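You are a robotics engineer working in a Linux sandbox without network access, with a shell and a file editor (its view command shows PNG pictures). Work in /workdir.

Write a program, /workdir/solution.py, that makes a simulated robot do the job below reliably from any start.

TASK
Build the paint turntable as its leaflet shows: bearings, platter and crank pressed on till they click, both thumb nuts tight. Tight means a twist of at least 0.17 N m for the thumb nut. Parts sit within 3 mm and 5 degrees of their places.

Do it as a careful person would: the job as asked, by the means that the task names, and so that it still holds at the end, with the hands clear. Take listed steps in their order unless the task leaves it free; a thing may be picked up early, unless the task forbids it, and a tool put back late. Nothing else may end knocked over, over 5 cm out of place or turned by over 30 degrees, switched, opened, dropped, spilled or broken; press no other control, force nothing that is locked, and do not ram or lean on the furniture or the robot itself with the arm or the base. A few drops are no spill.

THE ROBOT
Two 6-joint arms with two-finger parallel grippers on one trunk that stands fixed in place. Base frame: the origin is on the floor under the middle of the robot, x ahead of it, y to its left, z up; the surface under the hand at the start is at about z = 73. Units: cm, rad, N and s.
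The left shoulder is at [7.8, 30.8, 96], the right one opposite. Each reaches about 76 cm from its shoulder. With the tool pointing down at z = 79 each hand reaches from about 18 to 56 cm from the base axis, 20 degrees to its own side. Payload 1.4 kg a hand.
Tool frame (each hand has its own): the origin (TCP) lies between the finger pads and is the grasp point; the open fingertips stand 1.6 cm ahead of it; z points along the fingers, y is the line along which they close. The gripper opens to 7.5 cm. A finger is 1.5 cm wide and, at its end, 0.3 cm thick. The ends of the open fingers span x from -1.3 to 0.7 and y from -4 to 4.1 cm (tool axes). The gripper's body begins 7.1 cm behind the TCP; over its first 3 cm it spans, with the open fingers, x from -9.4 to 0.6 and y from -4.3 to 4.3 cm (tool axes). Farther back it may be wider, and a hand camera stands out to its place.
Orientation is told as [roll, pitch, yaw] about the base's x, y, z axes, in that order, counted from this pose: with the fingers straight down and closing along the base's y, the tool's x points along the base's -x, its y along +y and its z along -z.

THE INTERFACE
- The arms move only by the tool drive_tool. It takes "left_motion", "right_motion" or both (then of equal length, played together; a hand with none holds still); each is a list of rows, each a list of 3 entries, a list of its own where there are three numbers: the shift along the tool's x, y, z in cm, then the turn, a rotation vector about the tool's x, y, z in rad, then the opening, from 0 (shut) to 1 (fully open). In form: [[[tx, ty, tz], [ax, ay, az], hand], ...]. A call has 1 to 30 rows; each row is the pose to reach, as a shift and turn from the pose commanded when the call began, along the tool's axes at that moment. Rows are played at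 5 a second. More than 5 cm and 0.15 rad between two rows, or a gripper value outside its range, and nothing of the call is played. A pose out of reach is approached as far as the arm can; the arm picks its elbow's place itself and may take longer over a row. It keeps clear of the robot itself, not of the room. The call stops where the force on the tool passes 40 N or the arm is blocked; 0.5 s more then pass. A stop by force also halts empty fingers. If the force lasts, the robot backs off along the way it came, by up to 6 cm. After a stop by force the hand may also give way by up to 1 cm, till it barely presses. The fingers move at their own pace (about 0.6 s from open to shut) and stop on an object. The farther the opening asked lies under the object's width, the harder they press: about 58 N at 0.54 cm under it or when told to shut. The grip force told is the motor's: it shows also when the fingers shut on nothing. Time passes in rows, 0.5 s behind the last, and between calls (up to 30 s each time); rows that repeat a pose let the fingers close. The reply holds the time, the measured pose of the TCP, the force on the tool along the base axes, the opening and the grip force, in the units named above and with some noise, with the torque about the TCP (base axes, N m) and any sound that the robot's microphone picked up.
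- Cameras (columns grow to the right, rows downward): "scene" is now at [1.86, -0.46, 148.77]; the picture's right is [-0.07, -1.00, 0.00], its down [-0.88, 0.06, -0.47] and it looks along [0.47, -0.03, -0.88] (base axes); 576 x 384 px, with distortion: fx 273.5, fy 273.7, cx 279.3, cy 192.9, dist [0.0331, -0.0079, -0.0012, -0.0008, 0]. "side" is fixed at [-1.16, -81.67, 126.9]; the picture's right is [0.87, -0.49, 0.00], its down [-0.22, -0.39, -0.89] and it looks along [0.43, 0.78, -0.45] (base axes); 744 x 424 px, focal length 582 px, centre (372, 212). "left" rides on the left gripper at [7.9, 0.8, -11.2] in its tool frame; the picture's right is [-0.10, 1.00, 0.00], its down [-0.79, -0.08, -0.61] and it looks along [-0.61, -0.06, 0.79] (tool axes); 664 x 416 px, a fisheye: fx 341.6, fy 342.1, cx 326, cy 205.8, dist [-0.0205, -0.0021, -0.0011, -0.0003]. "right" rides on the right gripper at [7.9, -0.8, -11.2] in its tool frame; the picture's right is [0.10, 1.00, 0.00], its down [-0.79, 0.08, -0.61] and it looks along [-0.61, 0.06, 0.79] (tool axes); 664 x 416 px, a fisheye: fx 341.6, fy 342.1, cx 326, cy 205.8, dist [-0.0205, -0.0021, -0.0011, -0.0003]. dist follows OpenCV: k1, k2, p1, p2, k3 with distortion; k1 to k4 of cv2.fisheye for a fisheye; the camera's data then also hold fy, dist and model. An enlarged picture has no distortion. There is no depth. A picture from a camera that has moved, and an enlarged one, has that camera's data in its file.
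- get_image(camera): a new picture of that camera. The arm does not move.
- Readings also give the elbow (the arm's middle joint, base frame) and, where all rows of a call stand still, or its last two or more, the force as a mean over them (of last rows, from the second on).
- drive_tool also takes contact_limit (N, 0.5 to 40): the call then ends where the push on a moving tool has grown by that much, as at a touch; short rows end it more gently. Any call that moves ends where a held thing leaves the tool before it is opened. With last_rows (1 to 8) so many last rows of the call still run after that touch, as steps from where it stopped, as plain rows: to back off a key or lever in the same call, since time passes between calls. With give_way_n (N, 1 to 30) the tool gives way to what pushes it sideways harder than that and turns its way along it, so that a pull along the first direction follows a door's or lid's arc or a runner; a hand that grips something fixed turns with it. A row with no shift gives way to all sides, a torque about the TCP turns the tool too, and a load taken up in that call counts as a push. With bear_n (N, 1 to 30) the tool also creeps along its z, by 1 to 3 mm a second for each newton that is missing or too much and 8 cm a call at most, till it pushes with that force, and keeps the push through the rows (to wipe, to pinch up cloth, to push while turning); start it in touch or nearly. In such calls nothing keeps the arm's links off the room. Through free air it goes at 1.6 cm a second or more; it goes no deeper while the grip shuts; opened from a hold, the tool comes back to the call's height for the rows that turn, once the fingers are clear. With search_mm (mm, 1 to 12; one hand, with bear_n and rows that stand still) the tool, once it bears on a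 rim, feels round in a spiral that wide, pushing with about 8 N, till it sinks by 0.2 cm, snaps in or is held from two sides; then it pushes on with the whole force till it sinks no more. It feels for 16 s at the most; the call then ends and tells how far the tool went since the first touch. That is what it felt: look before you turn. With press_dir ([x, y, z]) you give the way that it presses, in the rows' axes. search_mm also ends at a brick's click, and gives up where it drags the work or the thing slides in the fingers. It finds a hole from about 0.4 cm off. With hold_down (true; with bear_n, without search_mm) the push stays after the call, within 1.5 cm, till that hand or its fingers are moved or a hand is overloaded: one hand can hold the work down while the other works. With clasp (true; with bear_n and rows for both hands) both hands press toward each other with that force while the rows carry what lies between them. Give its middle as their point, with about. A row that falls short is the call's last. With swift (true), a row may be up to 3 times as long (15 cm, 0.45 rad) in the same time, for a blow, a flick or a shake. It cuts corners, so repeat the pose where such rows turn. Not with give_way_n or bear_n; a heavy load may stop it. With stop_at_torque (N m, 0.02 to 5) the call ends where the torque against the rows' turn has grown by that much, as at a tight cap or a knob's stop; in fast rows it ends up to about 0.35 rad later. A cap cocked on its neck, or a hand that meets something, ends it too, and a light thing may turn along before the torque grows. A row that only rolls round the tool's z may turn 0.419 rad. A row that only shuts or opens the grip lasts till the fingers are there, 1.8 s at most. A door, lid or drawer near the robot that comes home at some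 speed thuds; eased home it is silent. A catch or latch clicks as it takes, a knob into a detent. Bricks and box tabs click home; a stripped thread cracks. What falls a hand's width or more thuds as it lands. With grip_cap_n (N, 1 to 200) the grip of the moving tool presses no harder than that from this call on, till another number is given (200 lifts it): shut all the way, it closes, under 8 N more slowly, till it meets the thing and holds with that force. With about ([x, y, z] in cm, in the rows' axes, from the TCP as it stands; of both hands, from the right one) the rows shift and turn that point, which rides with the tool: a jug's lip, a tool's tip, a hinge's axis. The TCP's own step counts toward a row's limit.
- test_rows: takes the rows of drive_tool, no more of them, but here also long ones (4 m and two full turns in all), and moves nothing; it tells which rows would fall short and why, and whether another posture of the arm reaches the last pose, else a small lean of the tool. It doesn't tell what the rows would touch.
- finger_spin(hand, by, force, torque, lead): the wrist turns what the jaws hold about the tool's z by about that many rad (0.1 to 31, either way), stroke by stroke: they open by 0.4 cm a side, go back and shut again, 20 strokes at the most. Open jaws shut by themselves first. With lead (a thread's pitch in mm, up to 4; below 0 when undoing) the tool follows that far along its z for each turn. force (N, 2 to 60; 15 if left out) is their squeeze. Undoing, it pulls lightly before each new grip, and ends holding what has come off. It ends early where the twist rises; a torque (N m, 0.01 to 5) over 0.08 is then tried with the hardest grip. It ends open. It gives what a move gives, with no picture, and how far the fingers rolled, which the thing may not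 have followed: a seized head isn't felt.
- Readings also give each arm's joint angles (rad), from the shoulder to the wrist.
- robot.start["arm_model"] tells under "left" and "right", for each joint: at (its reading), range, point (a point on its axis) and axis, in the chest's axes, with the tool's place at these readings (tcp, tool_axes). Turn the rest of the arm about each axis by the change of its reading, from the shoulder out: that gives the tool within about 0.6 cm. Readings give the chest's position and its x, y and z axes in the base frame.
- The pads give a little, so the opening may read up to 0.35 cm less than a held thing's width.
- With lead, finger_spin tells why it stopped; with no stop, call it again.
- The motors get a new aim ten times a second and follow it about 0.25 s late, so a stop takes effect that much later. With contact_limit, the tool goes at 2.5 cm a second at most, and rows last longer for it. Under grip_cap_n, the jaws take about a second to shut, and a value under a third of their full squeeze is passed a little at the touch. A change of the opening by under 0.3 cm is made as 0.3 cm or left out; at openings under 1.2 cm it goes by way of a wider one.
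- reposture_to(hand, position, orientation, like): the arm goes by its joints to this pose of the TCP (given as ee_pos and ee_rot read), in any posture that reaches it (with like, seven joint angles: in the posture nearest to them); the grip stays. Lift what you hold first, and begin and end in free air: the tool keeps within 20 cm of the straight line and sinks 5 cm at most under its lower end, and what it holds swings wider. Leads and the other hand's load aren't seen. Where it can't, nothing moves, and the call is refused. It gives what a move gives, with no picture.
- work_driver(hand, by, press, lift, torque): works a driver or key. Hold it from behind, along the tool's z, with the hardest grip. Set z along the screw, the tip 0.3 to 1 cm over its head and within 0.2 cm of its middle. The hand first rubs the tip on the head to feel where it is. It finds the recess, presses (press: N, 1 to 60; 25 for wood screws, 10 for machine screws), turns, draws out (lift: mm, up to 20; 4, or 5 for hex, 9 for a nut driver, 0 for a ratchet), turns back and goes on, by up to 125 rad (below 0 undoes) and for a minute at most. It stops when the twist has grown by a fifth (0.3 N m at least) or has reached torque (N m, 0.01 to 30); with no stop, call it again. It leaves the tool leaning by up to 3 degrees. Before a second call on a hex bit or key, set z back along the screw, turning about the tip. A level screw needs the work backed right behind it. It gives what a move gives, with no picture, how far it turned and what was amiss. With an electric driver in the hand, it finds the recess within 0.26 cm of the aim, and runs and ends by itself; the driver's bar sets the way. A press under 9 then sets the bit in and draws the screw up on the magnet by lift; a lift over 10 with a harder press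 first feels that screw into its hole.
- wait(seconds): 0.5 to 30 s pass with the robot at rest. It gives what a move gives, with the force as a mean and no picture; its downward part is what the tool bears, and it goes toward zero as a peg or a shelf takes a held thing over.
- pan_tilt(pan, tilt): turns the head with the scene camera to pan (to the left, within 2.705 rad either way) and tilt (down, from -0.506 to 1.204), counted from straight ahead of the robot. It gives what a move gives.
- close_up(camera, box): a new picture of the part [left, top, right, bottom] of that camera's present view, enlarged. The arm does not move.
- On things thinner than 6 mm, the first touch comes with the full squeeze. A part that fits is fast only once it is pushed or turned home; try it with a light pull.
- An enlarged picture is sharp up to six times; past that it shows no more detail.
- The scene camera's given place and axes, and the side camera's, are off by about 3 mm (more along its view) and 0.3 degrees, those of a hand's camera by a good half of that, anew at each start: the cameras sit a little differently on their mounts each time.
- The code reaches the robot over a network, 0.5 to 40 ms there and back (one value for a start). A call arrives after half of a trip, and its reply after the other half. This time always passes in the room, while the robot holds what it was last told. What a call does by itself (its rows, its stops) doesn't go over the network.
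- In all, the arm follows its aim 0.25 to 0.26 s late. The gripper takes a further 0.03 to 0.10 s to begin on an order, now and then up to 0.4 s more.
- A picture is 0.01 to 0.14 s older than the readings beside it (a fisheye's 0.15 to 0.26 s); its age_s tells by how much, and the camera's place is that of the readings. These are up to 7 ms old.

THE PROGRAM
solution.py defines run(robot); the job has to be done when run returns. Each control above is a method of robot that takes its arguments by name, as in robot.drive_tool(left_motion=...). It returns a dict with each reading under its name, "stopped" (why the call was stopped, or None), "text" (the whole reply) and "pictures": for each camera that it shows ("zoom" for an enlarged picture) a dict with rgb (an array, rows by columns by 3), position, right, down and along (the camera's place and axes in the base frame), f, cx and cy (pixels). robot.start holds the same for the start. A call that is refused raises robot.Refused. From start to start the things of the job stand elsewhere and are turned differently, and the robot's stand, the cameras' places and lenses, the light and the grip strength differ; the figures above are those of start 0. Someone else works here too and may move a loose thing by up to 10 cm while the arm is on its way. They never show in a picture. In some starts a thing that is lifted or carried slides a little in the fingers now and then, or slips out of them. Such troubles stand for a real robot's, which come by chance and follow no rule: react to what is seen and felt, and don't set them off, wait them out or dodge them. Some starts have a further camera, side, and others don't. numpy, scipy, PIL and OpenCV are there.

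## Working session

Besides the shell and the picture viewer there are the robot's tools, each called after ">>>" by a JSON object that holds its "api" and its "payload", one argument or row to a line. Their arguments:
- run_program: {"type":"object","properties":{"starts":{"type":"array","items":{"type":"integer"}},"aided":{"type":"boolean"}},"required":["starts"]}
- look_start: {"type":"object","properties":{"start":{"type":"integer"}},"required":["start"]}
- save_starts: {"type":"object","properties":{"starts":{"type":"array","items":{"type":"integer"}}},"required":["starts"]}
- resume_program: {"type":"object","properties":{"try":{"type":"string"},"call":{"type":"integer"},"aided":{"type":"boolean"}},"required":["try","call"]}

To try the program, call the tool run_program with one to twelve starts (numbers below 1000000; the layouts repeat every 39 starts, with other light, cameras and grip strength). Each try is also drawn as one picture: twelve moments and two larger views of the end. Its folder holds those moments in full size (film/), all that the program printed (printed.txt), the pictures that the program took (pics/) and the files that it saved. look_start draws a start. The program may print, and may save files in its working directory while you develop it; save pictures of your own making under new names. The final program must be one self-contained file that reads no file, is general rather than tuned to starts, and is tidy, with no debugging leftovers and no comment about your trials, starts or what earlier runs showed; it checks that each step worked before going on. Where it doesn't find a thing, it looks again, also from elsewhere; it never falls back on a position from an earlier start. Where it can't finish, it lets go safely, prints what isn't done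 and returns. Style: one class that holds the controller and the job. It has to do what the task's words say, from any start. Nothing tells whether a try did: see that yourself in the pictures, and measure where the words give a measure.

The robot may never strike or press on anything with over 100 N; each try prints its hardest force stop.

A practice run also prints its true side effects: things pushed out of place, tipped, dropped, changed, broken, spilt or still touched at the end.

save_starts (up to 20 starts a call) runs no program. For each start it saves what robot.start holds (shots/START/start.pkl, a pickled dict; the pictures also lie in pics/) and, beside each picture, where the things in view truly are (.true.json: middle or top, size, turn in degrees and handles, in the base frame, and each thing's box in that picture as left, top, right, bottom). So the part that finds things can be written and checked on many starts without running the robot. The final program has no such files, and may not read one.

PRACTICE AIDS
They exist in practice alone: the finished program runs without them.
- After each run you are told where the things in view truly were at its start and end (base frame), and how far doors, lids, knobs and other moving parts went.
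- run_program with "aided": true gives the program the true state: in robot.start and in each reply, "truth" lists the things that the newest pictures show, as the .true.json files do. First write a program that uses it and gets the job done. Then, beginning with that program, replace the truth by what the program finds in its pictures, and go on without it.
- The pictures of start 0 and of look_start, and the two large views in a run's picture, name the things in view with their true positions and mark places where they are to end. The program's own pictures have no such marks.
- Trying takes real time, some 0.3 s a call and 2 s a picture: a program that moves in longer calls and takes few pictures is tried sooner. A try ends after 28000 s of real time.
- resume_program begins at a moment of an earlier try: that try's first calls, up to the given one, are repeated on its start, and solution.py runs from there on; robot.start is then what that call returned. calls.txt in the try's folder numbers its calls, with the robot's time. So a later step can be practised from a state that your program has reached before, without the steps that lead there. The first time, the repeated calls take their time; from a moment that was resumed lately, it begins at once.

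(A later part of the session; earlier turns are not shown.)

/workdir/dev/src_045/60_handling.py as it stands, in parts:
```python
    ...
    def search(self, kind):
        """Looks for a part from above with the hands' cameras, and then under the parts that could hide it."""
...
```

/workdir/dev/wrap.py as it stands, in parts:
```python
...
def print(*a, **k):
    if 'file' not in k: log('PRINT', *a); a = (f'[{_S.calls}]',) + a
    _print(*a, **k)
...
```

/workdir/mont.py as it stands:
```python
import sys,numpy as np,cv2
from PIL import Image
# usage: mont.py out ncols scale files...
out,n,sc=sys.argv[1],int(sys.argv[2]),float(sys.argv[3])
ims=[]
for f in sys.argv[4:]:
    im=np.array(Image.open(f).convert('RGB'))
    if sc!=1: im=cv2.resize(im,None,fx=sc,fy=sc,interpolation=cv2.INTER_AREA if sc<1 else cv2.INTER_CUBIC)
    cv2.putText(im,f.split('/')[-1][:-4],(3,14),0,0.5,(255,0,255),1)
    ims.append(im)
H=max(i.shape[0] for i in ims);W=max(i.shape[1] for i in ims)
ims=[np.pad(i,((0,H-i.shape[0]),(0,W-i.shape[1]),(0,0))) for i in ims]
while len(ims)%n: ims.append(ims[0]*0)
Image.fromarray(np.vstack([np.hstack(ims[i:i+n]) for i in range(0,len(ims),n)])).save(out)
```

```bash
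cd /workdir; cat src/65_placing.py src/70_fitting.py src/75_nuts.py src/80_job.py src/90_run.py
```

```text
    # ------------------------------------------------------------ putting in place

    def see_base(self, arm, view, guess, reach, spread, without=None):
        """Measures the base, and how the gears on it are turned."""
        tool = self.tool_of(arm)
        blockers = self.own_fingers(arm) + ([(tool @ arm.grip, arm.held.kind.bulk)] if arm.held else [])
        match, gears = fit(view, [guess], self.assembly((), without), reach, spread, blockers), []
        for gear in [] if self.fitted(COVER) else self.fitted(*GEARS):
            if gear is without or norm(gear.place[:2, 3] - tool[:2, 3]) > 9:
                continue
            turns = [match.place @ gear.seat @ spin(gear.kind.period * share) for share in (0, 0.25, 0.5, 0.75)]
            teeth = fit(view, turns, gear.kind.patches, 0.4, [0.2, 0.2, 0.05, 0.01, 0.01, 0.1], blockers)
            if teeth.score > 0.3 and teeth.count > 50:
                gear.seat = pose(gear.seat[:3, 3]) @ spin(heading(inv(match.place) @ teeth.place))
                gears.append(gear)
        if gears:
            match = fit(view, [match.place], self.assembly(gears, without), 0.4, spread, blockers)
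        if match.score < 0.19:
            raise Setback('the base is not where it was')
        self.set_base(match.place)
        return match.place

    def look_at_work(self, arm):
        """A picture of the held part and of what lies under it."""
        return self.look(arm, apply(self.tool_of(arm), PAD + [1.5, 0, 1]), 12 if arm.held.kind is COVER else 7.5)

    def observe(self, arm, base, roughly=False):
        """Measures the held part and the base in one picture. Returns the base's pose and the part's pose on it."""
        self.check_hold(arm)
        view = self.look_at_work(arm)
        self.see_grip(arm, view, 0.6 if roughly else 0.2)
        spread = [0.5, 0.5, 0.3, 0.01, 0.01, 0.02] if roughly else [0.12, 0.12, 0.1, 0.005, 0.005, 0.005]
        base = self.see_base(arm, view, base, 1.5 if roughly else 0.5, spread)
        return base, inv(base) @ self.tool_of(arm) @ arm.grip

    def carry_to(self, arm, step):
        """Brings the held part over its seat, turned as suits the arm and its camera best."""
        kind = step.kind
        turns = [0] if kind is COVER else np.arange(36) * 10 * DEG
        holds = np.array([spin(turn) @ inv(arm.grip) for turn in turns])
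        tools = self.nearly_seated(step) @ holds
        costs, angles = rate(arm, tools, kind.hold.width + 1, self.obstacles())
        over = self.base.place @ pose((step.seat[0, 3], 0, step.entry + 2.3)) @ holds
        costs[solve_joints(arm, over, angles, arm.offset)[1] < 0.03] = np.inf
        if kind in KEYED:
            costs += 0.5 * cramped(costs, 3)
        crosswise = tools[:, :3, 1] @ self.base.place[:3, 1]
        k = np.argmin(costs + 0.2 * norm(angles - arm.read, axis=1) + 1.5 * crosswise ** 2)
        if np.isinf(costs[k]):
            raise Setback(f'the {kind.name} does not reach its place in this grip')
        self.travel(arm, solve_joints(arm, over[k], angles[k], arm.offset)[0][0])

    def come_beside(self, arm, step):
        """Sets a held gear down beside its neighbour with a tooth facing a gap, so that they can mesh sideways."""
        kind, base = step.kind, self.base.place
        neighbour, = self.fitted(GEARS[GEARS.index(kind) - 1])
        beside = np.array([step.seat[0, 3] + 0.55, 0, step.entry + 0.18])
        for attempt in range(5):
            base, local = self.observe(arm, base, attempt == 0)
            meshing = (0.5 - heading(neighbour.seat) / neighbour.kind.period) * kind.period
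            turn = wrap(meshing - heading(local), kind.period)
            if (np.abs(local[:3, 3] - beside) < [0.3, 0.15, 0.15]).all() and abs(turn) < 0.06:
                return
            if local[2, 3] > 1.4:
                self.glide(arm, base @ pose(beside + 0.7 * UP) @ spin(heading(local) + turn) @ inv(arm.grip), 4)
            self.glide(arm, base @ pose(beside) @ spin(heading(local) + turn) @ inv(arm.grip), 3, free=False)

    def line_up(self, arm, step):
        """Sets the held part just over the mouth of its seat, by the camera. Returns what was seen there last."""
        kind, base = step.kind, self.base.place
        gap = 0.12 if kind in GEARS[1:] else 0.55 if kind is COVER else 0.35
        for attempt in range(8):
            base, local = self.observe(arm, base, attempt == 0 and kind not in GEARS[1:])
            now, turn = base @ local, wrap(-heading(local)) if kind is COVER else None
            mouth = base @ pose((step.seat[0, 3], 0, step.entry)) @ spin(heading(local) + (turn or 0))
            arc = self.speeds_of(arm, now[:3, 3])[:3, 1]
            arc /= arc[2]
            above = now[2, 3] - mouth[2, 3]
            miss, turn_miss = norm(mouth[:3, 3] + above * arc - now[:3, 3]), 9 * abs(turn or 0)
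            if above < -0.1 and miss < 0.25 and kind in GEARS[1:]:
                break
            askew = lean(local) > (0.02 if kind is COVER else 0.04)
            if askew or abs(above - gap - 0.1) > 0.3 or miss > 0.45 or turn_miss > 0.3:
                self.glide(arm, pose(gap * arc) @ mouth @ inv(arm.grip), 4)
                turn = turn and wrap(heading(mouth) - heading(self.tool_of(arm) @ arm.grip))
            elif max(miss, turn_miss) < 0.05 + 0.008 * attempt:
                break
            self.nudge(arm, arm.grip[:3, 3], mouth[:3, 3], turn, 9)
        return base, inv(base) @ self.tool_of(arm) @ arm.grip

    def sink(self, arm, base, step, height, turn=None):
        """Takes the held part to a height on its seat's axis, and to a heading if one is given."""
        if turn is None:
            turn = 0 if step.kind is COVER else heading(inv(base) @ self.tool_of(arm) @ arm.grip)
        self.glide(arm, base @ pose((step.seat[0, 3], 0, height)) @ spin(turn) @ inv(arm.grip), 3, free=False)

    def wiggle(self, arm):
        """Circles the wrist ever wider while the held part bears on a rim, till it drops."""
        top, centre = self.tool_of(arm)[2, 3], arm.aim
        circle = np.array([[0, 0, 0, np.cos(turn), np.sin(turn), 0] for turn in np.arange(10) * np.pi / 4])
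        for radius in (1.4, 2.0, 2.7, 3.4, 4.2):
            self.play(arm, [*(centre + circle * radius * DEG), centre])
            if self.tool_of(arm)[2, 3] < top - 0.2:
                return

    def twist_in(self, arm, base, step, local):
        """Turns a socket to and fro, as far as the hand has room, while it bears on its hexagon, till it drops."""
        turns, mouth = heading(local) + 12 * DEG * np.arange(-4, 5), base @ pose((step.seat[0, 3], 0, step.entry - 0.5))
        tools = np.array([mouth @ spin(turn) @ inv(arm.grip) for turn in turns])
        costs, angles = rate(arm, tools, arm.width, self.obstacles())
        free = (costs < CROWDED) & (np.abs(angles - arm.read).max(1) < 1.2)
        for k in (5, 6, 7, 8, 4, 3, 2, 1, 0):
            if free[min(k, 4):max(k, 4) + 1].all():
                self.sink(arm, base, step, step.entry - 0.9, turns[k])
                if (inv(base) @ self.tool_of(arm) @ arm.grip)[2, 3] < step.entry - 0.6:
                    return

    def enter(self, arm, step):
        """Starts the held part on its seat. Returns the base's pose."""
        keyed = step.kind in KEYED
        started = step.entry - (0.5 if keyed else 0.25 if step.kind in (SLEEVE, NUT) else 0.35)
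        for attempt in range(3 + 2 * keyed):
            if keyed or not attempt:
                self.carry_to(arm, step)
            if step.kind in GEARS[1:]:
                self.come_beside(arm, step)
            base, local = self.line_up(arm, step)
            self.lower(arm, max(local[2, 3] - step.entry + 0.1, 0), 1.0)
            for stalled in (False, True):
                if stalled and keyed:
                    self.twist_in(arm, base, step, local)
                elif stalled:
                    self.wiggle(arm)
                self.sink(arm, base, step, step.entry - 0.75 - 0.15 * keyed)
                base, local = self.observe(arm, base)
                beside = norm((local - step.seat)[:2, 3]) > 0.7
                if self.clicked or local[2, 3] < started and not beside:
                    return base
                if beside:
                    break
            self.rise(arm, max(1.2 + keyed, step.entry + 0.9 - local[2, 3]), 4)
        raise Setback(f'the {step.kind.name} does not go on')

    def push(self, arm, point, force):
        """Presses down through a point of the tool for a moment, and eases off again within the same call."""
        light, firm = (self.pushing(arm, apply(self.tool_of(arm), point), each) for each in (2, force))
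        rows = self.paced(arm, [firm], 15)
        self.play(arm, rows + [firm] * 2 + list(np.linspace(firm, light, len(rows) + 1)[1:]) + [light])

    def push_home(self, arm, point, forces):
        """Presses harder and harder until all clicks that are due have come."""
        for force in forces:
            if self.owed > 0 or not self.clicked:
                self.push(arm, point, force)
        self.relax(arm)

    def leave(self, arm, step):
        """Lets go of the held part on its seat."""
        kind, part = step.kind, arm.held
        self.let_go(arm)
        turn = 0 if kind is COVER else heading(inv(self.base.place) @ part.place)
        step.part, part.seat = part, lifted(step.seat, 0.55 * (kind is NUT)) @ spin(turn)
        self.set_base(self.base.place)

    def place(self, arm, step):
        """Puts the held part on its seat, and checks it there unless it has clicked."""
        if step.kind is BEARING:
            self.carry_to(arm, step)
            self.lower(arm, self.line_up(arm, step)[1][2, 3] + 0.2, 1)
        else:
            base = self.enter(arm, step)
            if step.kind in KEYED:
                self.push_home(arm, arm.grip[:3, 3], (14, 21, 28))
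            elif step.kind is not NUT:
                self.sink(arm, base, step, step.seat[2, 3] - 0.1)
        self.leave(arm, step)
        self.rise(arm, 3.2 if step.kind is CRANK else 2.5)
        if not self.clicked:
            self.inspect(arm, step)

    def see_seat(self, arm, step):
        """Measures a part that was put in place. Returns the base's pose, and the part's pose on it if it is seen."""
        kind, part = step.kind, step.part
        view = self.look(arm, apply(part.place, kind.middle), 12 if kind is COVER else 7.5)
        base = self.see_base(arm, view, self.base.place, 0.8, [0.3, 0.3, 0.2, 0.01, 0.01, 0.03], part)
        turns = (0, kind.period / 3, -kind.period / 3) if kind in GEARS else (0, 0.3, -0.3) if kind is CRANK else (0,)
        match = fit(view, [base @ part.seat @ spin(turn) for turn in turns], kind.patches, 0.5,
                    [0.03, 0.03, 0.4, 0.03, 0.03, 0.1 if len(turns) > 1 else 0.01], self.own_fingers(arm))
        return base, inv(base) @ match.place if match.score > (0.17 if kind is COVER else 0.25) else None

    def inspect(self, arm, step):
        """Checks that a part sits at its place, and returns the base's pose."""
        step.doubted = True
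        base, local = self.see_seat(arm, step)
        if sits(step, local):
            height, turn = (local - step.seat)[2, 3] * (step.kind is NUT), heading(local) * (step.kind is not COVER)
            step.part.seat = lifted(step.seat, height) @ spin(turn)
        elif step.turns < THREADED:
            raise Setback(f'the {step.kind.name} does not sit at its place')
        step.doubted = False
        return base

    def second_opinion(self, step):
        """Looks from above at a part that failed its check, and takes it for loose if it fails again."""
        part = step.part
        for arm in sorted(self.arms, key=lambda arm: norm(arm.points[0] - part.place[:3, 3])):
            if step.doubted and self.view_from_above(arm, part.place[:3, 3]):
                base, local = self.see_seat(arm, step)
                step.doubted = False
                if not sits(step, local) and step.turns < THREADED:
                    step.part, step.turns, part.seat = None, 0.0, None
                    if local is None:
                        self.survey()
                    else:
                        part.place = base @ local

    def reach_over(self, part, top):
        """Brings the hand that suits best over a fitted part, with the fingertips toward this height on it."""
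        holds = np.array([tool_pose((0, 0, top + 0.6), turn, tilt) @ pose((0, 0, -1.6))
                          for tilt in TILTS[2:] for turn in np.arange(24) * 15 * DEG])
        tools, obstacles, options = part.place @ holds, self.obstacles(), []
        for arm in self.arms:
            costs, angles = rate(arm, tools, 1.6, obstacles)
            costs += (np.arccos(-tools[:, 2, 2]) / 0.3) ** 2 + 1.5 * norm(angles - arm.read, axis=1)
            options.append((costs.min(), arm, tools[costs.argmin()], angles[costs.argmin()]))
        cost, arm, tool, angles = min(options, key=lambda option: option[0])
        if np.isinf(cost):
            raise Setback(f'the {part.kind.name} is out of reach')
        self.hover(arm, tool, 0.8, angles, 1.6)
        return arm, tool

    def press(self, step):
        """Presses a part that lies on its seat till it clicks, with a fingertip on either side of its middle."""
        part = step.part
        top = part.kind.pieces[0][:, 2].max() + 0.1
        arm, tool = self.reach_over(part, top)
        tip = np.array([np.clip(0.04 - 12 * tool[2, 0], -0.52, 0.6), 0, 1.6])
        for _ in range(3):
            point = apply(self.inspect(arm, step) @ part.seat, [0, 0, top])
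            arc = self.speeds_of(arm, point)[:3, 1]
            self.glide(arm, pose(point + 0.35 * arc / arc[2] - apply(tool, tip)) @ tool, 4)
            self.nudge(arm, tip, point, tolerance=0.06)
            self.lower(arm, (apply(self.tool_of(arm), tip) - point)[2] + 0.05, 3)
            self.push_home(arm, tip, (14, 21, 27, 32))
            self.rise(arm, 1.4)
            if self.clicked:
                return
        raise Setback(f'the {part.kind.name} does not click')

    # ------------------------------------------------------------ the thumb nuts

    def plan_strokes(self, step):
        """The arm and the grips, in clockwise order, with which a nut is turned best."""
        obstacles, best = self.obstacles(step.part), SimpleNamespace(cost=np.inf)
        for arm in self.arms:
            for tilt in TILTS[2:]:
                holds = np.array([lifted(grip_pose(NUT, 0, -k * STROKE_STEP, tilt), 0.22) for k in range(48)])
                costs, angles = rate(arm, self.base.place @ step.seat @ holds, STROKE_OPENING, obstacles)
                for count in (21, 17, 13, 9, 7, 5):
                    runs = (np.arange(48)[:, None] + np.arange(count)) % 48
                    totals = costs[runs].max(1) + 60 / count + (tilt / 0.25) ** 2 + 2 * np.abs(angles[runs, 5].mean(1))
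                    totals[np.abs(np.diff(angles[runs], axis=1)).max((1, 2)) > 0.4] = np.inf
                    cost, chosen = totals.min() + self.parked(arm), runs[totals.argmin()]
                    if cost < best.cost:
                        best = SimpleNamespace(arm=arm, cost=cost, holds=holds[chosen], angles=angles[chosen])
        if np.isinf(best.cost):
            raise Setback('the thumb nut is out of reach')
        return best

    def stroke(self, arm, path, opening, squeeze, force=0.0, speed=14):
        """Shuts or opens the fingers and then turns the hand along a path while it bears down with a force."""
        jacobians = forward(arm, path + arm.offset)[1]
        way = np.sign(np.gradient(path, axis=0)) * (np.ptp(path, axis=0) > 0.15 * DEG)
        aims = path + arm.sag + way * arm.friction - force * jacobians[:, 2] / STIFFNESS
        self.play(arm, [arm.aim] + self.paced(arm, aims, speed), opening, squeeze)

    def twist_on(self, arm, point):
        """The torque in N m that the hand reads against a clockwise turn about the vertical through a point."""
        lever = (self.tool_of(arm)[:3, 3] - point) / 100
        return (self.reply[arm.name + '_wrist_torque'] + np.cross(lever, self.reply[arm.name + '_wrist_force']))[2]

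    def firm_stroke(self, arm, step, path, centre):
        """Turns a nut bit by bit, bearing down to keep the base still, and notes the twist beyond the idle reading."""
        too_high = (self.tool_of(arm) - forward(arm, path[0] + arm.offset)[0])[2, 3]
        if abs(too_high) > 0.28:
            self.lower(arm, too_high)
        force = min(13, 7 * DEG / np.abs(self.speeds_of(arm, centre)[2] / STIFFNESS).max())
        while len(path) > 1 and not tight(step.twists):
            count = 1 if step.proofs or max(step.twists[-4:], default=0) > 0.12 else 3
            self.stroke(arm, path[:count + 1], 0, FULL_GRIP, force, 6)
            step.twists.append(self.twist_on(arm, centre) - np.median(step.idle or [0.14]))
            path = path[count:]
        self.relax(arm)
        if tight(step.twists):
            step.proofs, step.twists = step.proofs + 1, []

    def screw_down(self, step):
        """Runs a nut down with light strokes, in which the pads would slip, and tightens it with firm ones."""
        plan = self.plan_strokes(step)
        arm, part, sweep = plan.arm, step.part, (len(plan.holds) - 1) * STROKE_STEP / (2 * np.pi)
        self.hover(arm, self.base.place @ step.seat @ plan.holds[0], 2.5, plan.angles[0], STROKE_OPENING)
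        for _ in range(int(10 / sweep)):
            nut = self.inspect(arm, step) @ pose(part.seat[:3, 3])
            path, back = (solve_joints(arm, lifted(nut, height) @ plan.holds, plan.angles, arm.offset)[0]
                          for height in (0, 0.8))
            self.glide(arm, nut @ plan.holds[0], 4)
            if step.twists or step.proofs or step.turns >= 6.5 or (part.seat - step.seat)[2, 3] <= 0.18:
                self.firm_stroke(arm, step, path, nut[:3, 3])
            else:
                self.stroke(arm, path, 0, 8, 2)
                step.idle.append(self.twist_on(arm, nut[:3, 3]))
            step.turns += sweep
            if step.proofs == PROOFS:
                part.seat = step.seat
                self.relax(arm, STROKE_OPENING, 2)
                self.rise(arm, 2.5)
                return
            reached = norm(path - arm.read, axis=1).argmin()
            self.stroke(arm, np.vstack([arm.read, back[reached::-1]]), STROKE_OPENING, 8)
        raise Setback('the thumb nut does not get tight')

    # ------------------------------------------------------------ the job

    def prepare(self):
        """Finds the kit and calibrates both arms on the base."""
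        self.survey()
        for arm in self.arms[::-1]:
            self.calibrate(arm)

    def carry_out(self, step):
        """Does whatever is left of a step of the leaflet."""
        if step.doubted:
            self.second_opinion(step)
        if not step.part:
            self.place(self.fetch(step), step)
        if step.kind is NUT and step.proofs < PROOFS:
            self.screw_down(step)
        if step.kind in CLICKING and not self.clicked:
            self.press(step)
        for arm in self.arms:
            if not self.parked(arm):
                self.rise(arm, 3)

    def free_hands(self):
        """Lifts the hands off whatever they touch, and sets down what they still hold."""
        for arm in self.arms:
            if self.parked(arm):
                continue
            if arm.held and self.clicked:
                self.leave(arm, self.step)
            self.relax(arm, 0 if arm.held else arm.width + 1, 3)
            if arm.width < 0.3:
                arm.held = None
            lowest = apply(self.tool_of(arm), hand_points(arm.width))[:, 2].min()
            if lowest < TABLE + 8:
                self.rise(arm, min(TABLE + 9 - lowest, HOVER), 5)
            self.anchor(arm)
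            if arm.held:
                self.put_down(arm, self.step if arm.held.kind is self.step.kind else None)

    def persist(self, action, *arguments):
        """Carries out an action; after a setback it frees the hands, looks afresh and tries again."""
        for attempt, head in enumerate(HEAD_POSES):
            try:
                if attempt:
                    self.free_hands()
                    self.survey(head)
                action(*arguments)
                return True
            except self.troubles as reason:
                print(f'Setback: {reason}.')
        return False

    def build(self):
        """Works through the leaflet in its order, takes the hands clear and tells how it went."""
        if self.persist(self.prepare):
            for step in self.steps:
                self.step, self.clicked, self.tried, self.absent = step, False, [], []
                self.owed += step.kind in CLICKING
                for arm in self.arms:
                    arm.berth = 0.0
                step.done = self.persist(self.carry_out, step)
                if not step.done:
                    break
        for _ in range(3):
            try:
                if not all(step.done for step in self.steps):
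                    self.free_hands()
                self.park(self.arms)
                break
            except self.troubles as reason:
                print(f'Setback: {reason}.')
        undone = [step.kind.name for step in self.steps if not step.done]
        if self.owed > 0 and not undone:
            undone.append('a push fit that popped out has not clicked again')
        print('Not done: ' + ', '.join(undone) + '.' if undone else 'The turntable is built.')


def run(robot):
    Builder(robot).build()
```

```bash
cd /workdir; cat dev/t53.py; cat dev/load.py; cat dev/wrap.py; ls runs/045_start109 | head -40; ls runs/045_start109/pics | head -30
```

```text
exec(open('/workdir/dev/load.py').read())
v=scene('045_start109',0); tones=against_table(v)
im=gam(v.image)
print(v.image.shape, v.image.mean((0,1)))
truth=pose((48.5,-4.3,74.6))@spin(-90*DEG)
ins=paint(v,truth,BASE.patches[0].pieces)[0]>0
print('base tones',np.percentile(tones[ins],[10,50,90],axis=0),'coloured',coloured(tones[ins],BASE).mean(), 'rgb', np.median(v.image[ins],0))
allowed = table_top(v, tones) & (np.abs(GRID - [46, -5]) < [31, 55]).all(2)
print('allowed at base',allowed[cell_of(truth[:3,3])], allowed.mean())
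for p,l in spots(v,tones,BASE,allowed,6):
    m=sighting(v,tones,BASE,p,l,TABLE,[]); print(p,l/DEG,m.score,m.place[:3,3])
m=fit(v,[truth,truth@spin(np.pi)],BASE.patches,1.2,[.8,.8,.8,.02,.02,.1]); print(m.score)
c=np.dstack([coloured(tones,BASE)*255]*3).astype(np.uint8)
sheet([cv2.resize(x,None,fx=.5,fy=.5,interpolation=cv2.INTER_AREA) for x in (im,c)],1)
import glob,pickle,time,sys,os
for _f in sorted(glob.glob('/workdir/src/*.py')): exec(compile(open(_f).read(),_f,'exec')) if os.path.basename(_f)<'50' else None
exec(compile(''.join(open(_f).read() for _f in sorted(glob.glob('/workdir/src/[5-9]*.py'))),'cls','exec'))
sys.path.insert(0,'/workdir')
from summ2 import things_of
np.set_printoptions(precision=2,suppress=True,linewidth=170)
def dec(p):
    p=dict(p); p['rgb']=cv2.imdecode(p['png'],1); return p
def rec_of(s): return pickle.load(open(sorted(glob.glob(f'/workdir/runs/01[5-9]_start{s}/rec.pkl'))[-1],'rb'))
def gam(im): return (255*(np.clip(im,0,255)/255)**.8).astype(np.uint8)
def dots(im,u,col=(255,0,255),r=10):
    for p in u:
        if np.abs(p).max()<5000: cv2.circle(im,tuple(np.round(p*16).astype(int)),r,col,-1,cv2.LINE_AA,4)
    return im
def crop(view,place,patches,size=360,hidden=None,text='',grow=1.3):
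    u=pixels(view,outline(view,place,patches)[0])
    if len(u)==0: u=np.array([[0,0],view.image.shape[1::-1]])
    c=(u.min(0)+u.max(0))/2; s=(u.max(0)-u.min(0)).max()*grow+10; sc=size/s
    M=np.array([[sc,0,size/2-c[0]*sc],[0,sc,size/2-c[1]*sc]])
    im=cv2.warpAffine(gam(view.image),M,(size,size),flags=cv2.INTER_CUBIC)
    u=pixels(view,outline(view,place,patches,hidden)[0]); dots(im,u*sc+M[:,2],r=8)
    for i,t in enumerate(text.split('\n')): cv2.putText(im,t,(3,13+14*i),0,.42,(0,0,0),3);cv2.putText(im,t,(3,13+14*i),0,.42,(255,255,0),1)
    return im
def sheet(ims,n,out='/workdir/pics/m.png'):
    ims=list(ims); H=max(i.shape[0] for i in ims);W=max(i.shape[1] for i in ims)
    ims=[np.pad(i,((0,H-i.shape[0]),(0,W-i.shape[1]),(0,0))) for i in ims]
    while len(ims)%n: ims.append(ims[0]*0)
    cv2.imwrite(out,np.vstack([np.hstack(ims[i:i+n]) for i in range(0,len(ims),n)])[...,::-1])
import json
def scenes(run):
    out=[]
    for f in sorted(glob.glob(f'/workdir/runs/{run}/pics/*zoom.json'),key=lambda f:int(os.path.basename(f).split('_')[0])):
        j=json.load(open(f))
        if j['position'][2]>140: out.append(f)
    return [out[i:i+6] for i in range(0,len(out),6)]
def pic(f): return dict(json.load(open(f)),rgb=cv2.imread(f[:-4]+'png')[...,::-1])
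def scene(run,k): return mosaic([pic(f) for f in scenes(run)[k]])
def around(v,p,r=6,size=360):
    u=pixels(v,apply(inv(v.camera),p)); s=size/2/(r*v.f/norm(v.camera[:3,3]-p))
    return cv2.warpAffine(gam(v.image),np.array([[s,0,size/2-u[0]*s],[0,s,size/2-u[1]*s]]),(size,size),flags=cv2.INTER_CUBIC)
class _U(pickle.Unpickler):
    def persistent_load(s,n): return {k.name:k for k in KIT}[n]
def builder(path):
    b=Builder.__new__(Builder); vars(b).update(_U(open('/workdir/runs/'+path+'.pkl','rb')).load())
    for a in b.arms: a.berth=0; a.stops=getattr(a,'stops',a.limits)
    b.tried=getattr(b,'tried',[]); b.absent=[]
    return b


# ======================= dev wrapper =======================
import pickle, os, sys, time, traceback, functools
np.set_printoptions(precision=2, suppress=True, linewidth=200)
_LOG = open('log.txt', 'w'); _S = SimpleNamespace(calls=0, clock=0, depth=0, b=None, pic=0, view=None, truth=None)
def log(*a): print(f'[{_S.calls:4d} {_S.clock:6.1f}] ' + ' ' * _S.depth + ' '.join(str(x) for x in a), file=_LOG, flush=True)
class _Robot:
    def __init__(s, r): s.r = r; s.start = r.start; s.Refused = r.Refused
    def __getattr__(s, n):
        f = getattr(s.r, n)
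        def g(**k):
            _S.calls += 1; rep = f(**k); _S.clock = rep.get('clock', _S.clock)
            if n != 'close_up': _S.widths = (getattr(_S, 'widths', []) + [(rep.get('right_grip_width'), rep.get('left_grip_width'))])[-4:]
            if rep.get('truth'): _S.truth = rep['truth']
            if n != 'close_up':
                extra = [l for l in rep['text'].split('\n') if l.strip() and not l.startswith(('left_', 'right_', 'clock', 'chest', 'head', 'stops so far', 'right joints allow', 'left joints allow'))]
                if rep.get('stopped') or extra or n not in ('drive_tool', 'wait'): log('  >', n, rep.get('stopped'), ' / '.join(extra)[:400])
            return rep
        return g
def _gam(im): return (255 * (np.clip(im, 0, 255) / 255) ** .8).astype(np.uint8)
_fit = fit
def fit(view, guesses, patches, reach, spread, blockers=()):
    m = _fit(view, guesses, patches, reach, spread, blockers)
    if hasattr(view, 'n'):
        d = twist(inv(guesses[0]) @ m.place)
        log(f'fit pic{view.n} score {m.score:.2f} n {m.count} d(mm) {d[:3]*10} (deg) {d[3:]/DEG} at {m.place[:3,3]} lean {lean(m.place)/DEG:.1f}')
        mask = np.zeros(view.image.shape[:2], np.uint8)
        for pl, pc in blockers: paint(view, pl, pc, mask)
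        for p in pixels(view, outline(view, m.place, patches, mask)[0]):
            cv2.circle(view.drawn, tuple(np.round(p * 16).astype(int)), 10, (255, 0, 255), -1, cv2.LINE_AA, 4)
        cv2.imwrite(f'v{view.n:03d}.jpg', view.drawn[..., ::-1])
        view.fits.append(dict(guesses=guesses, reach=reach, spread=spread, blockers=blockers, patches=patches, place=m.place, score=m.score))
        pickle.dump(dict(jpg=view.jpg, camera=view.camera, f=view.f, centre=view.centre, fits=view.fits), open(f'v{view.n:03d}.pkl', 'wb'))
    return m
_look = Builder.look
def _look2(self, arm, point, radius):
    raw = {}; cu = self.robot.close_up
    class R:
        def close_up(s, **k): r = cu(**k); raw['p'] = r['pictures']['zoom']; return r
        def wait(s, **k): return keep.wait(**k)
    keep = self.robot; self.robot = R()
    try: v = _look(self, arm, point, radius)
    finally: self.robot = keep
    v.n = _S.calls; v.drawn = _gam(v.image); v.fits = []; v.jpg = cv2.imencode('.jpg', raw['p']['rgb'], [1, 97])[1]
    cv2.imwrite(f'v{v.n:03d}.jpg', v.drawn[..., ::-1])
    return v
Builder.look = _look2
def _short(x):
    if isinstance(x, SimpleNamespace) and hasattr(x, 'width') and hasattr(x, 'cost'): return '%s %s c%.1f w%.1f o%.1f tilt%.0f at %s lean %.0f' % (x.arm.name, x.part.kind.name, x.cost, x.width, x.opening, np.arccos(-x.tool[2, 2]) / DEG, x.part.place[:3, 3], lean(x.part.place) / DEG)
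    if isinstance(x, SimpleNamespace) and hasattr(x, 'holds'): return '%s c%.1f n%d tilt%.0f' % (x.arm.name, x.cost, len(x.holds), np.arccos(-x.holds[0][2, 2]) / DEG)
    if isinstance(x, SimpleNamespace): return getattr(x, 'name', None) or getattr(getattr(x, 'kind', None), 'name', None) or 'ns'
    if callable(x): return 'f'
    if isinstance(x, np.ndarray): return str(x[:3, 3]) if x.shape == (4, 4) else str(x) if x.size < 8 else 'arr'
    if isinstance(x, (list, tuple)): return '[' + ','.join(_short(y) for y in x[:3]) + ']'
    return f'{x:.2f}' if isinstance(x, float) else str(x)[:30]
def _trace(name):
    f = getattr(Builder, name)
    def g(self, *a, **k):
        head = name + '(' + ', '.join(_short(x) for x in a if name not in ('observe', 'sink', 'push', 'push_home') or not isinstance(x, np.ndarray)) + ')'; leaf = name in LEAF; c0 = _S.calls
        if not leaf: log(head)
        _S.depth += 1
        try: r = f(self, *a, **k)
        except Exception as e:
            log('!!', name, type(e).__name__, e, 'w0', getattr(_S, 'widths', '')) if not getattr(e, 'told', 0) else None; e.told = 1; raise
        finally: _S.depth -= 1
        tail = ''
        if a and hasattr(a[0], 'read'):
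            arm = a[0]; t = self.tool_of(arm)
            tail = (f"tcp {t[:3,3]} " if name in ('glide', 'travel', 'wiggle', 'anchor', 'lower') else '') + f"w {arm.width} F {self.reply[arm.name+'_wrist_force']}"
            if name == 'close_in': tail += f' d(mm) {(apply(t,PAD)-a[1])*10}'
            if name == 'twist_on': tail += f' tip {apply(t, [0, 0, 1.6]) - a[1]}'
            if name == 'glide': e = twist(inv(a[1]) @ t); tail += f' err(mm) {(t-a[1])[:3,3]*10} deg {e[3:]/DEG}'
            if name == 'nudge': tail += f' pulses {_S.calls-c0} d(mm) {(apply(t,a[1])-a[2])*10} brk {arm.breakaway[3:]/DEG}'
            if name == 'travel': tail += f' q {arm.read/DEG} miss {(arm.read-a[1])/DEG}'
            if name == 'calibrate': tail = f'offset {arm.offset/DEG} mount {arm.mount[:3,3]} origin {arm.origin} base {self.base.place[:3,3]} {heading(self.base.place)/DEG:.1f} fr {arm.friction/DEG} sag {arm.sag/DEG}'
            if arm.held and self.base and name in ('lower', 'line_up', 'observe', 'sink', 'push'):
                base = r[0] if name in ('line_up', 'observe') else getattr(_S, 'base', self.base.place); _S.base = base
                l = inv(base) @ t @ arm.grip; tail += f' part {l[:3,3]} lean {lean(l)/DEG:.1f} hd {heading(l)/DEG:.1f}'
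        if name == 'inspect': tail = f'seat {a[1].part.seat[2,3]:.2f} base {r[:3,3]} {heading(r)/DEG:.1f} w {a[0].width}'; r0, r = r, None
        if name in ('survey', 'collect'): tail = 'missing ' + ','.join(k.name for k in self.missing()) + (f' base {self.base.place[:3,3]} {heading(self.base.place)/DEG:.1f}' if name == 'survey' else '')
        if name == 'carry_out': checkpoint(self)
        if leaf or name in TAIL: log(head if leaf else '=' + name, '' if r is None or name in ('observe', 'line_up') else '-> ' + _short(r), tail)
        return r0 if name == 'inspect' else r
    setattr(Builder, name, g)
LEAF = {'glide', 'nudge', 'travel', 'lower', 'push', 'sink', 'observe', 'plan_strokes', 'twist_on', 'wiggle', 'inspect', 'plan_put_down', 'anchor'}
TAIL = {'calibrate', 'survey', 'collect', 'close_in'}
QUIET = set('listen take_readings tool_of speeds_of play paced follow path_through obstacles heights pushing look assembly set_base check_hold look_at_work see_grip see_base see_part rise scene_view loose fitted relax settle parked park hover own_fingers missing view_from_above nearly_seated seating_costs grip_costs plan put_down_poses stroke persist build prepare see_seat'.split())
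_print = print
def print(*a, **k):
    if 'file' not in k: log('PRINT', *a); a = (f'[{_S.calls}]',) + a
    _print(*a, **k)
for _n in list(vars(Builder)):
    if not _n.startswith('_') and _n not in QUIET and callable(getattr(Builder, _n)): _trace(_n)
_KINDS = {k.name: k for k in KIT}
class _P(pickle.Pickler):
    def persistent_id(s, o): return o.name if any(o is k for k in KIT) else None
class _U(pickle.Unpickler):
    def persistent_load(s, n): return _KINDS[n]
def checkpoint(b):
    d = {k: v for k, v in vars(b).items() if k not in ('robot', 'troubles')}
    d['lenses'] = {n: dict(p, rgb=np.zeros(p['rgb'].shape[:2] + (0,), np.uint8)) for n, p in d['lenses'].items()}
    _P(open(f'ck{_S.calls:04d}.pkl', 'wb')).dump(d); log('CHECKPOINT', _S.calls)
def restore(robot, path):
    b = Builder.__new__(Builder); vars(b).update(_U(open(path, 'rb')).load()); b.robot = _Robot(robot); _S.calls = int(path[-8:-4]); return b
def truth(b, name, arm=None):
    r = b.robot.get_image(camera=(arm or b.arms[0]).name)
    for t in r.get('truth') or []:
        if name in t['name']: log('TRUTH', {k: v for k, v in t.items() if k not in ('box', 'size')})
def where(b, arm, base, tag=''):
    t = b.tool_of(arm); l = inv(base) @ t
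    log(tag, 'tip', apply(l, [0, 0, 1.6]), 'lean', round(180 - lean(l) / DEG, 1), 'F', b.reply[arm.name + '_wrist_force'], 'T', b.reply[arm.name + '_wrist_torque'], 'w', arm.width, 'aim-read', (arm.aim - arm.read) / DEG)
def side(b, point, r=4.0, cam='side'):
    p = b.lenses[cam]; c = apply(inv(camera_of(p)), point); u = np.array([p['cx'], p['cy']]) + p['f'] * c[:2] / c[2]; h = r * p['f'] / c[2]
    z = b.robot.close_up(camera=cam, box=[int(u[0] - 1.5 * h), int(u[1] - h), int(u[0] + 1.5 * h), int(u[1] + h)])['pictures']['zoom']
    cv2.imwrite(f's{_S.calls:03d}.jpg', _gam(z['rgb'])[..., ::-1])
def check(b, arm, base, step):
    v = b.look_at_work(arm); keep = arm.grip.copy(), b.base.place.copy()
    b.see_grip(arm, v, 0.2); base = b.see_base(arm, v, base, 0.4, [0.1, 0.1, 0.1, 0.005, 0.005, 0.005])
    l = inv(base) @ b.tool_of(arm) @ arm.grip; d = l[:3, 3] - [step.seat[0, 3], 0, 0]; ray = (inv(base) @ v.camera)[:3, 3] - l[:3, 3]; ray /= norm(ray)
    log('CHECK', step.kind.name, 'off(mm)', d * 10, 'lean', round(lean(l) / DEG, 1), 'hd', round(heading(l) / DEG, 1), 'ray', ray, 'F', b.reply[arm.name + '_wrist_force'])
    return base
def tour(b, arm, targets, radius=9, dist=19, poses=((0, 0), (-0.9, 0.2), (0.9, 0.2), (0, 0.5), (-1.6, 0), (1.6, 0))):
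    """views for measuring: pickles (jpg, camera, f, centre, tool, width)"""
    out = []; ob = b.obstacles(); ray = np.array([-np.sin(0.3), 0, np.cos(0.3)])
    for c in targets:
        br = np.arctan2(*(c - arm.points[0])[1::-1])
        for sw, tilt in poses:
            for d in (dist, dist + 3, dist + 6, dist + 10):
                t = tool_pose(c, br + sw, tilt) @ pose(-arm.mount[:3, 3] - d * ray); q, room = solve_joints(arm, t, offset=arm.offset); di, h = gaps(ob, t[None], hand_points(7.5))
                if room[0] > .08 and di.min() > 1.5 and h.min() > 4 and platform_gaps(arm, q, hand_points(7.5))[0] > 0.2:
                    b.travel(arm, q[0], 7.5); v = b.look(arm, c, radius)
                    out.append(dict(jpg=v.jpg, camera=v.camera, f=v.f, centre=v.centre, tool=b.tool_of(arm), width=arm.width, target=c)); break
    pickle.dump(dict(views=out, base=b.base.place, parts=[(p.kind.name, p.place, p.seat) for p in b.parts]), open('tour.pkl', 'wb'))
calls.txt
film
film.png
log.txt
pics
printed.txt
solution.py
000_left.json
000_left.png
000_right.json
000_right.png
000_scene.json
000_scene.png
000_side.json
000_side.png
005_zoom.json
005_zoom.png
006_zoom.json
006_zoom.png
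007_zoom.json
007_zoom.png
008_zoom.json
008_zoom.png
009_zoom.json
009_zoom.png
010_zoom.json
010_zoom.png
013_zoom.json
013_zoom.png
014_zoom.json
014_zoom.png
015_zoom.json
015_zoom.png
016_zoom.json
016_zoom.png
017_zoom.json
017_zoom.png
```

```bash
cd /workdir; python mont.py pics/m.png 2 1 runs/045_start109/pics/000_scene.png runs/045_start109/pics/000_left.png runs/045_start109/pics/000_right.png runs/045_start109/pics/000_side.png; cp pics/m.png pics/m1.png; python dev/t53.py
```

```text
(745, 1601, 3) [232.43 226.03 212.  ]
base tones [[-0.05 -0.   -0.02]
 [-0.05 -0.   -0.02]
 [-0.04  0.   -0.01]] coloured 0.0 rgb [254.61 254.61 254.58]
allowed at base True 0.6067590497737556
0.3011065982623003
```

View /workdir/pics/m1.png

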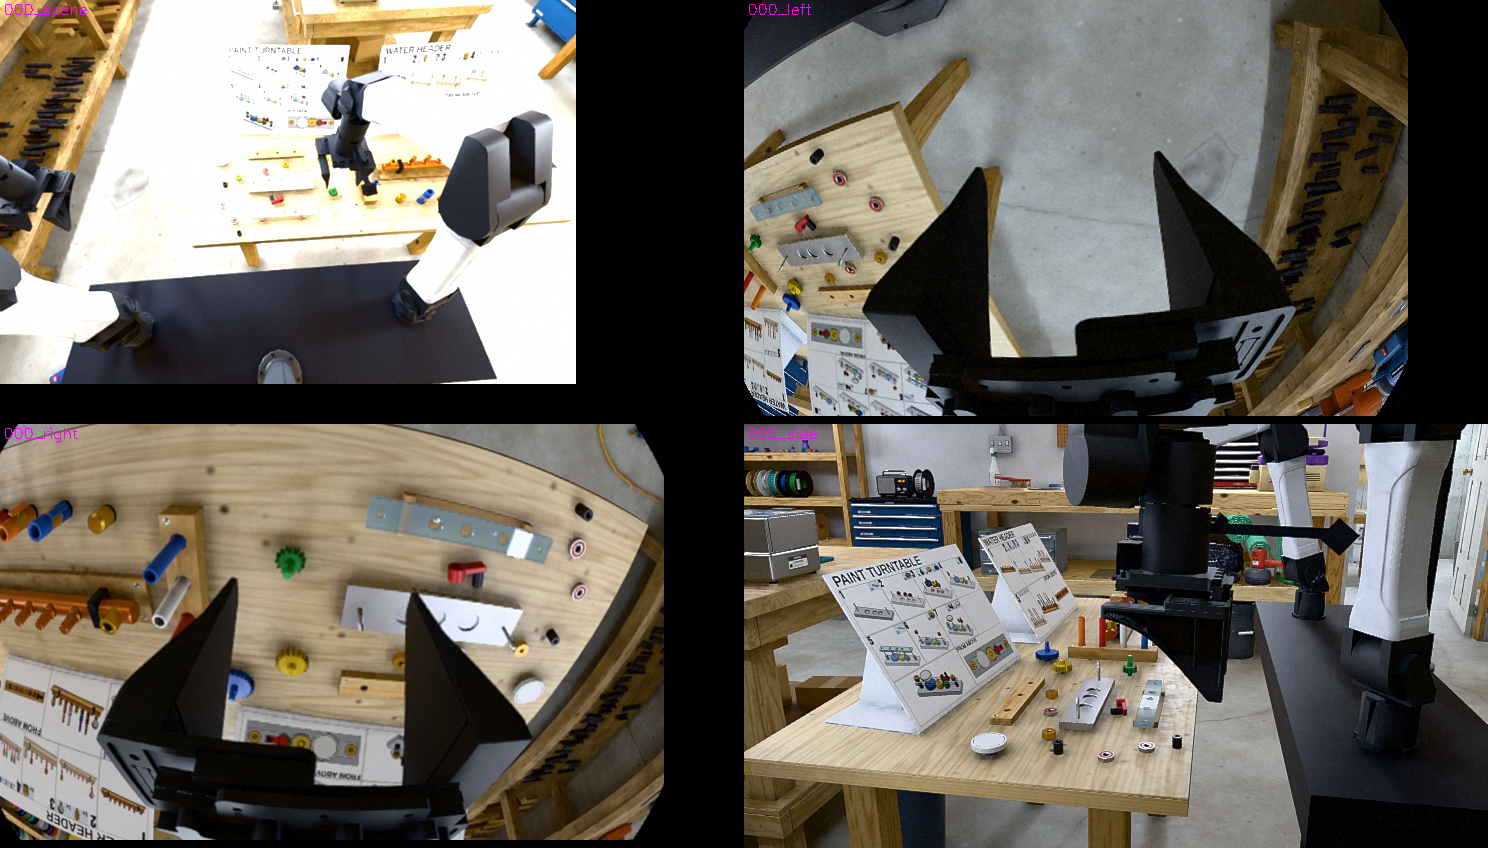

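View /workdir/pics/m.png

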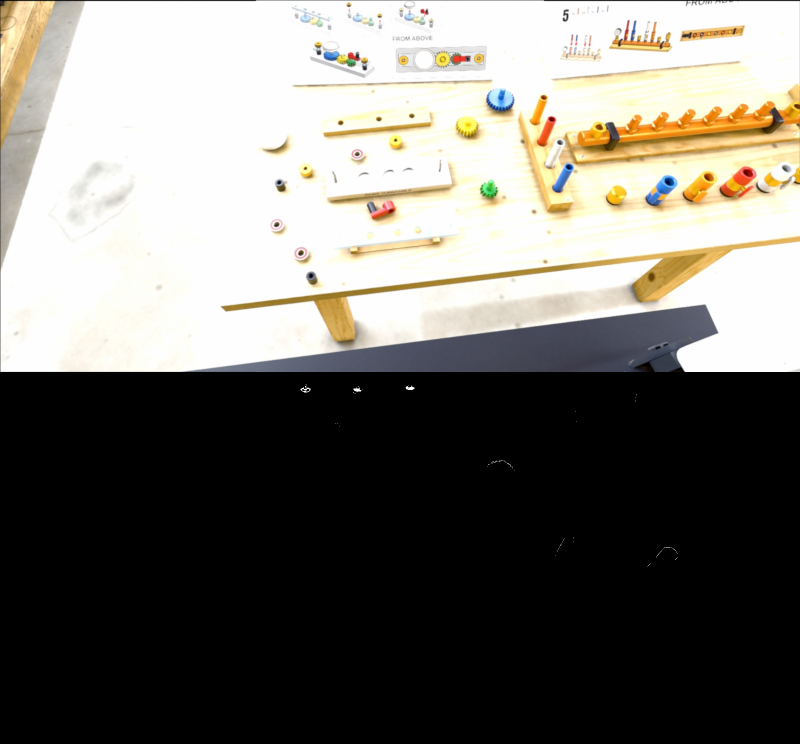

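```bash
cd /workdir; cat > dev/t54.py <<'EOF'
import glob,cv2,numpy as np,re,sys
rows={}
for d in sorted(glob.glob('/workdir/runs/0[3-9]*_start*'))+sorted(glob.glob('/workdir/shots/*')):
    m=re.search(r'(\d+)$',d)
    if not m: continue
    s=int(m.group(1))
    if s in rows: continue
    r=[]
    for c in ('scene','left','right'):
        f=glob.glob(d+f'/pics/*{c}.png')
        f=[x for x in sorted(f) if re.match(r'(000_)?'+c,x.split('/')[-1])]
        if not f: r=None;break
        im=cv2.imread(f[0])
        if c=='scene': im=im[140:230,230:400]
        else: im=im[20:250,60:600]
        g=im.max(2); r+= [np.percentile(g,75),(g>250).mean()*100]
    if r: rows[s]=r
print(len(rows))
for k,n in ((0,'scene'),(2,'left'),(4,'right')):
    o=sorted(rows,key=lambda s:-rows[s][k])
    print(n,'high',[(s,int(rows[s][k]),int(rows[s][k+1])) for s in o[:12]]); print('   low',[(s,int(rows[s][k])) for s in o[-6:]],'median',np.median([rows[s][k] for s in o]))
EOF
python dev/t54.py; ls shots | wc -l; du -sh shots runs; df -h /workdir | tail -1
```

```text
94
scene high [(109, 255, 74), (35, 254, 32), (103, 242, 13), (3, 228, 3), (2, 223, 0), (45, 214, 4), (55, 212, 0), (25, 212, 0), (23, 211, 0), (41, 210, 0), (65, 210, 6), (51, 210, 0)]
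   low [(71, 164), (79, 160), (89, 159), (38, 156), (24, 155), (34, 148)] median 185.0
left high [(30, 255, 38), (20, 253, 30), (17, 252, 27), (25, 252, 27), (65, 237, 14), (38, 232, 11), (29, 230, 7), (21, 229, 3), (47, 229, 2), (72, 228, 4), (99, 221, 3), (68, 220, 4)]
   low [(89, 149), (53, 147), (14, 142), (56, 142), (44, 139), (18, 130)] median 191.5
right high [(32, 255, 46), (28, 255, 44), (1, 238, 12), (34, 231, 8), (15, 229, 11), (35, 224, 0), (92, 223, 1), (6, 220, 6), (57, 218, 3), (21, 215, 0), (86, 214, 3), (88, 213, 1)]
   low [(89, 161), (87, 160), (37, 159), (115, 157), (48, 150), (24, 132)] median 191.0
40
192M	shots
18G	runs
/dev/vda        252G   20G   62G  25% /
```

>>> {"api": "save_starts", "payload": {
  "starts": [1000,1001,1002,1003,1004,1005,1006,1007,1008,1009,1010,1011,1012,1013,1014,1015,1016,1017,1018,1019]
}}

```text
shots/1000: start.pkl, pics/000_scene.true.json, pics/000_right.true.json, pics/000_left.true.json, pics/000_side.true.json
shots/1001: start.pkl, pics/000_scene.true.json, pics/000_right.true.json, pics/000_left.true.json, pics/000_side.true.json
shots/1002: start.pkl, pics/000_scene.true.json, pics/000_right.true.json, pics/000_left.true.json, pics/000_side.true.json
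shots/1003: start.pkl, pics/000_scene.true.json, pics/000_right.true.json, pics/000_left.true.json, pics/000_side.true.json
shots/1004: start.pkl, pics/000_scene.true.json, pics/000_right.true.json, pics/000_left.true.json, pics/000_side.true.json
shots/1005: start.pkl, pics/000_scene.true.json, pics/000_right.true.json, pics/000_left.true.json, pics/000_side.true.json
shots/1006: start.pkl, pics/000_scene.true.json, pics/000_right.true.json, pics/000_left.true.json, pics/000_side.true.json
shots/1007: start.pkl, pics/000_scene.true.json, pics/000_right.true.json, pics/000_left.true.json, pics/000_side.true.json
shots/1008: start.pkl, pics/000_scene.true.json, pics/000_right.true.json, pics/000_left.true.json, pics/000_side.true.json
shots/1009: start.pkl, pics/000_scene.true.json, pics/000_right.true.json, pics/000_left.true.json, pics/000_side.true.json
shots/1010: start.pkl, pics/000_scene.true.json, pics/000_right.true.json, pics/000_left.true.json, pics/000_side.true.json
shots/1011: start.pkl, pics/000_scene.true.json, pics/000_right.true.json, pics/000_left.true.json, pics/000_side.true.json
shots/1012: start.pkl, pics/000_scene.true.json, pics/000_right.true.json, pics/000_left.true.json, pics/000_side.true.json
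shots/1013: start.pkl, pics/000_scene.true.json, pics/000_right.true.json, pics/000_left.true.json, pics/000_side.true.json
shots/1014: start.pkl, pics/000_scene.true.json, pics/000_right.true.json, pics/000_left.true.json, pics/000_side.true.json
shots/1015: start.pkl, pics/000_scene.true.json, pics/000_right.true.json, pics/000_left.true.json, pics/000_side.true.json
shots/1016: start.pkl, pics/000_scene.true.json, pics/000_right.true.json, pics/000_left.true.json, pics/000_side.true.json
shots/1017: start.pkl, pics/000_scene.true.json, pics/000_right.true.json, pics/000_left.true.json, pics/000_side.true.json
shots/1018: start.pkl, pics/000_scene.true.json, pics/000_right.true.json, pics/000_left.true.json, pics/000_side.true.json
shots/1019: start.pkl, pics/000_scene.true.json, pics/000_right.true.json, pics/000_left.true.json, pics/000_side.true.json
```

>>> {"api": "save_starts", "payload": {
  "starts": [1020,1021,1022,1023,1024,1025,1026,1027,1028,1029,1030,1031,1032,1033,1034,1035,1036,1037,1038,1039]
}}

```text
shots/1020: start.pkl, pics/000_scene.true.json, pics/000_right.true.json, pics/000_left.true.json, pics/000_side.true.json
shots/1021: start.pkl, pics/000_scene.true.json, pics/000_right.true.json, pics/000_left.true.json, pics/000_side.true.json
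shots/1022: start.pkl, pics/000_scene.true.json, pics/000_right.true.json, pics/000_left.true.json, pics/000_side.true.json
shots/1023: start.pkl, pics/000_scene.true.json, pics/000_right.true.json, pics/000_left.true.json, pics/000_side.true.json
shots/1024: start.pkl, pics/000_scene.true.json, pics/000_right.true.json, pics/000_left.true.json, pics/000_side.true.json
shots/1025: start.pkl, pics/000_scene.true.json, pics/000_right.true.json, pics/000_left.true.json, pics/000_side.true.json
shots/1026: start.pkl, pics/000_scene.true.json, pics/000_right.true.json, pics/000_left.true.json, pics/000_side.true.json
shots/1027: start.pkl, pics/000_scene.true.json, pics/000_right.true.json, pics/000_left.true.json, pics/000_side.true.json
shots/1028: start.pkl, pics/000_scene.true.json, pics/000_right.true.json, pics/000_left.true.json, pics/000_side.true.json
shots/1029: start.pkl, pics/000_scene.true.json, pics/000_right.true.json, pics/000_left.true.json, pics/000_side.true.json
shots/1030: start.pkl, pics/000_scene.true.json, pics/000_right.true.json, pics/000_left.true.json, pics/000_side.true.json
shots/1031: start.pkl, pics/000_scene.true.json, pics/000_right.true.json, pics/000_left.true.json, pics/000_side.true.json
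shots/1032: start.pkl, pics/000_scene.true.json, pics/000_right.true.json, pics/000_left.true.json, pics/000_side.true.json
shots/1033: start.pkl, pics/000_scene.true.json, pics/000_right.true.json, pics/000_left.true.json, pics/000_side.true.json
shots/1034: start.pkl, pics/000_scene.true.json, pics/000_right.true.json, pics/000_left.true.json, pics/000_side.true.json
shots/1035: start.pkl, pics/000_scene.true.json, pics/000_right.true.json, pics/000_left.true.json, pics/000_side.true.json
shots/1036: start.pkl, pics/000_scene.true.json, pics/000_right.true.json, pics/000_left.true.json, pics/000_side.true.json
shots/1037: start.pkl, pics/000_scene.true.json, pics/000_right.true.json, pics/000_left.true.json, pics/000_side.true.json
shots/1038: start.pkl, pics/000_scene.true.json, pics/000_right.true.json, pics/000_left.true.json, pics/000_side.true.json
shots/1039: start.pkl, pics/000_scene.true.json, pics/000_right.true.json, pics/000_left.true.json, pics/000_side.true.json
```

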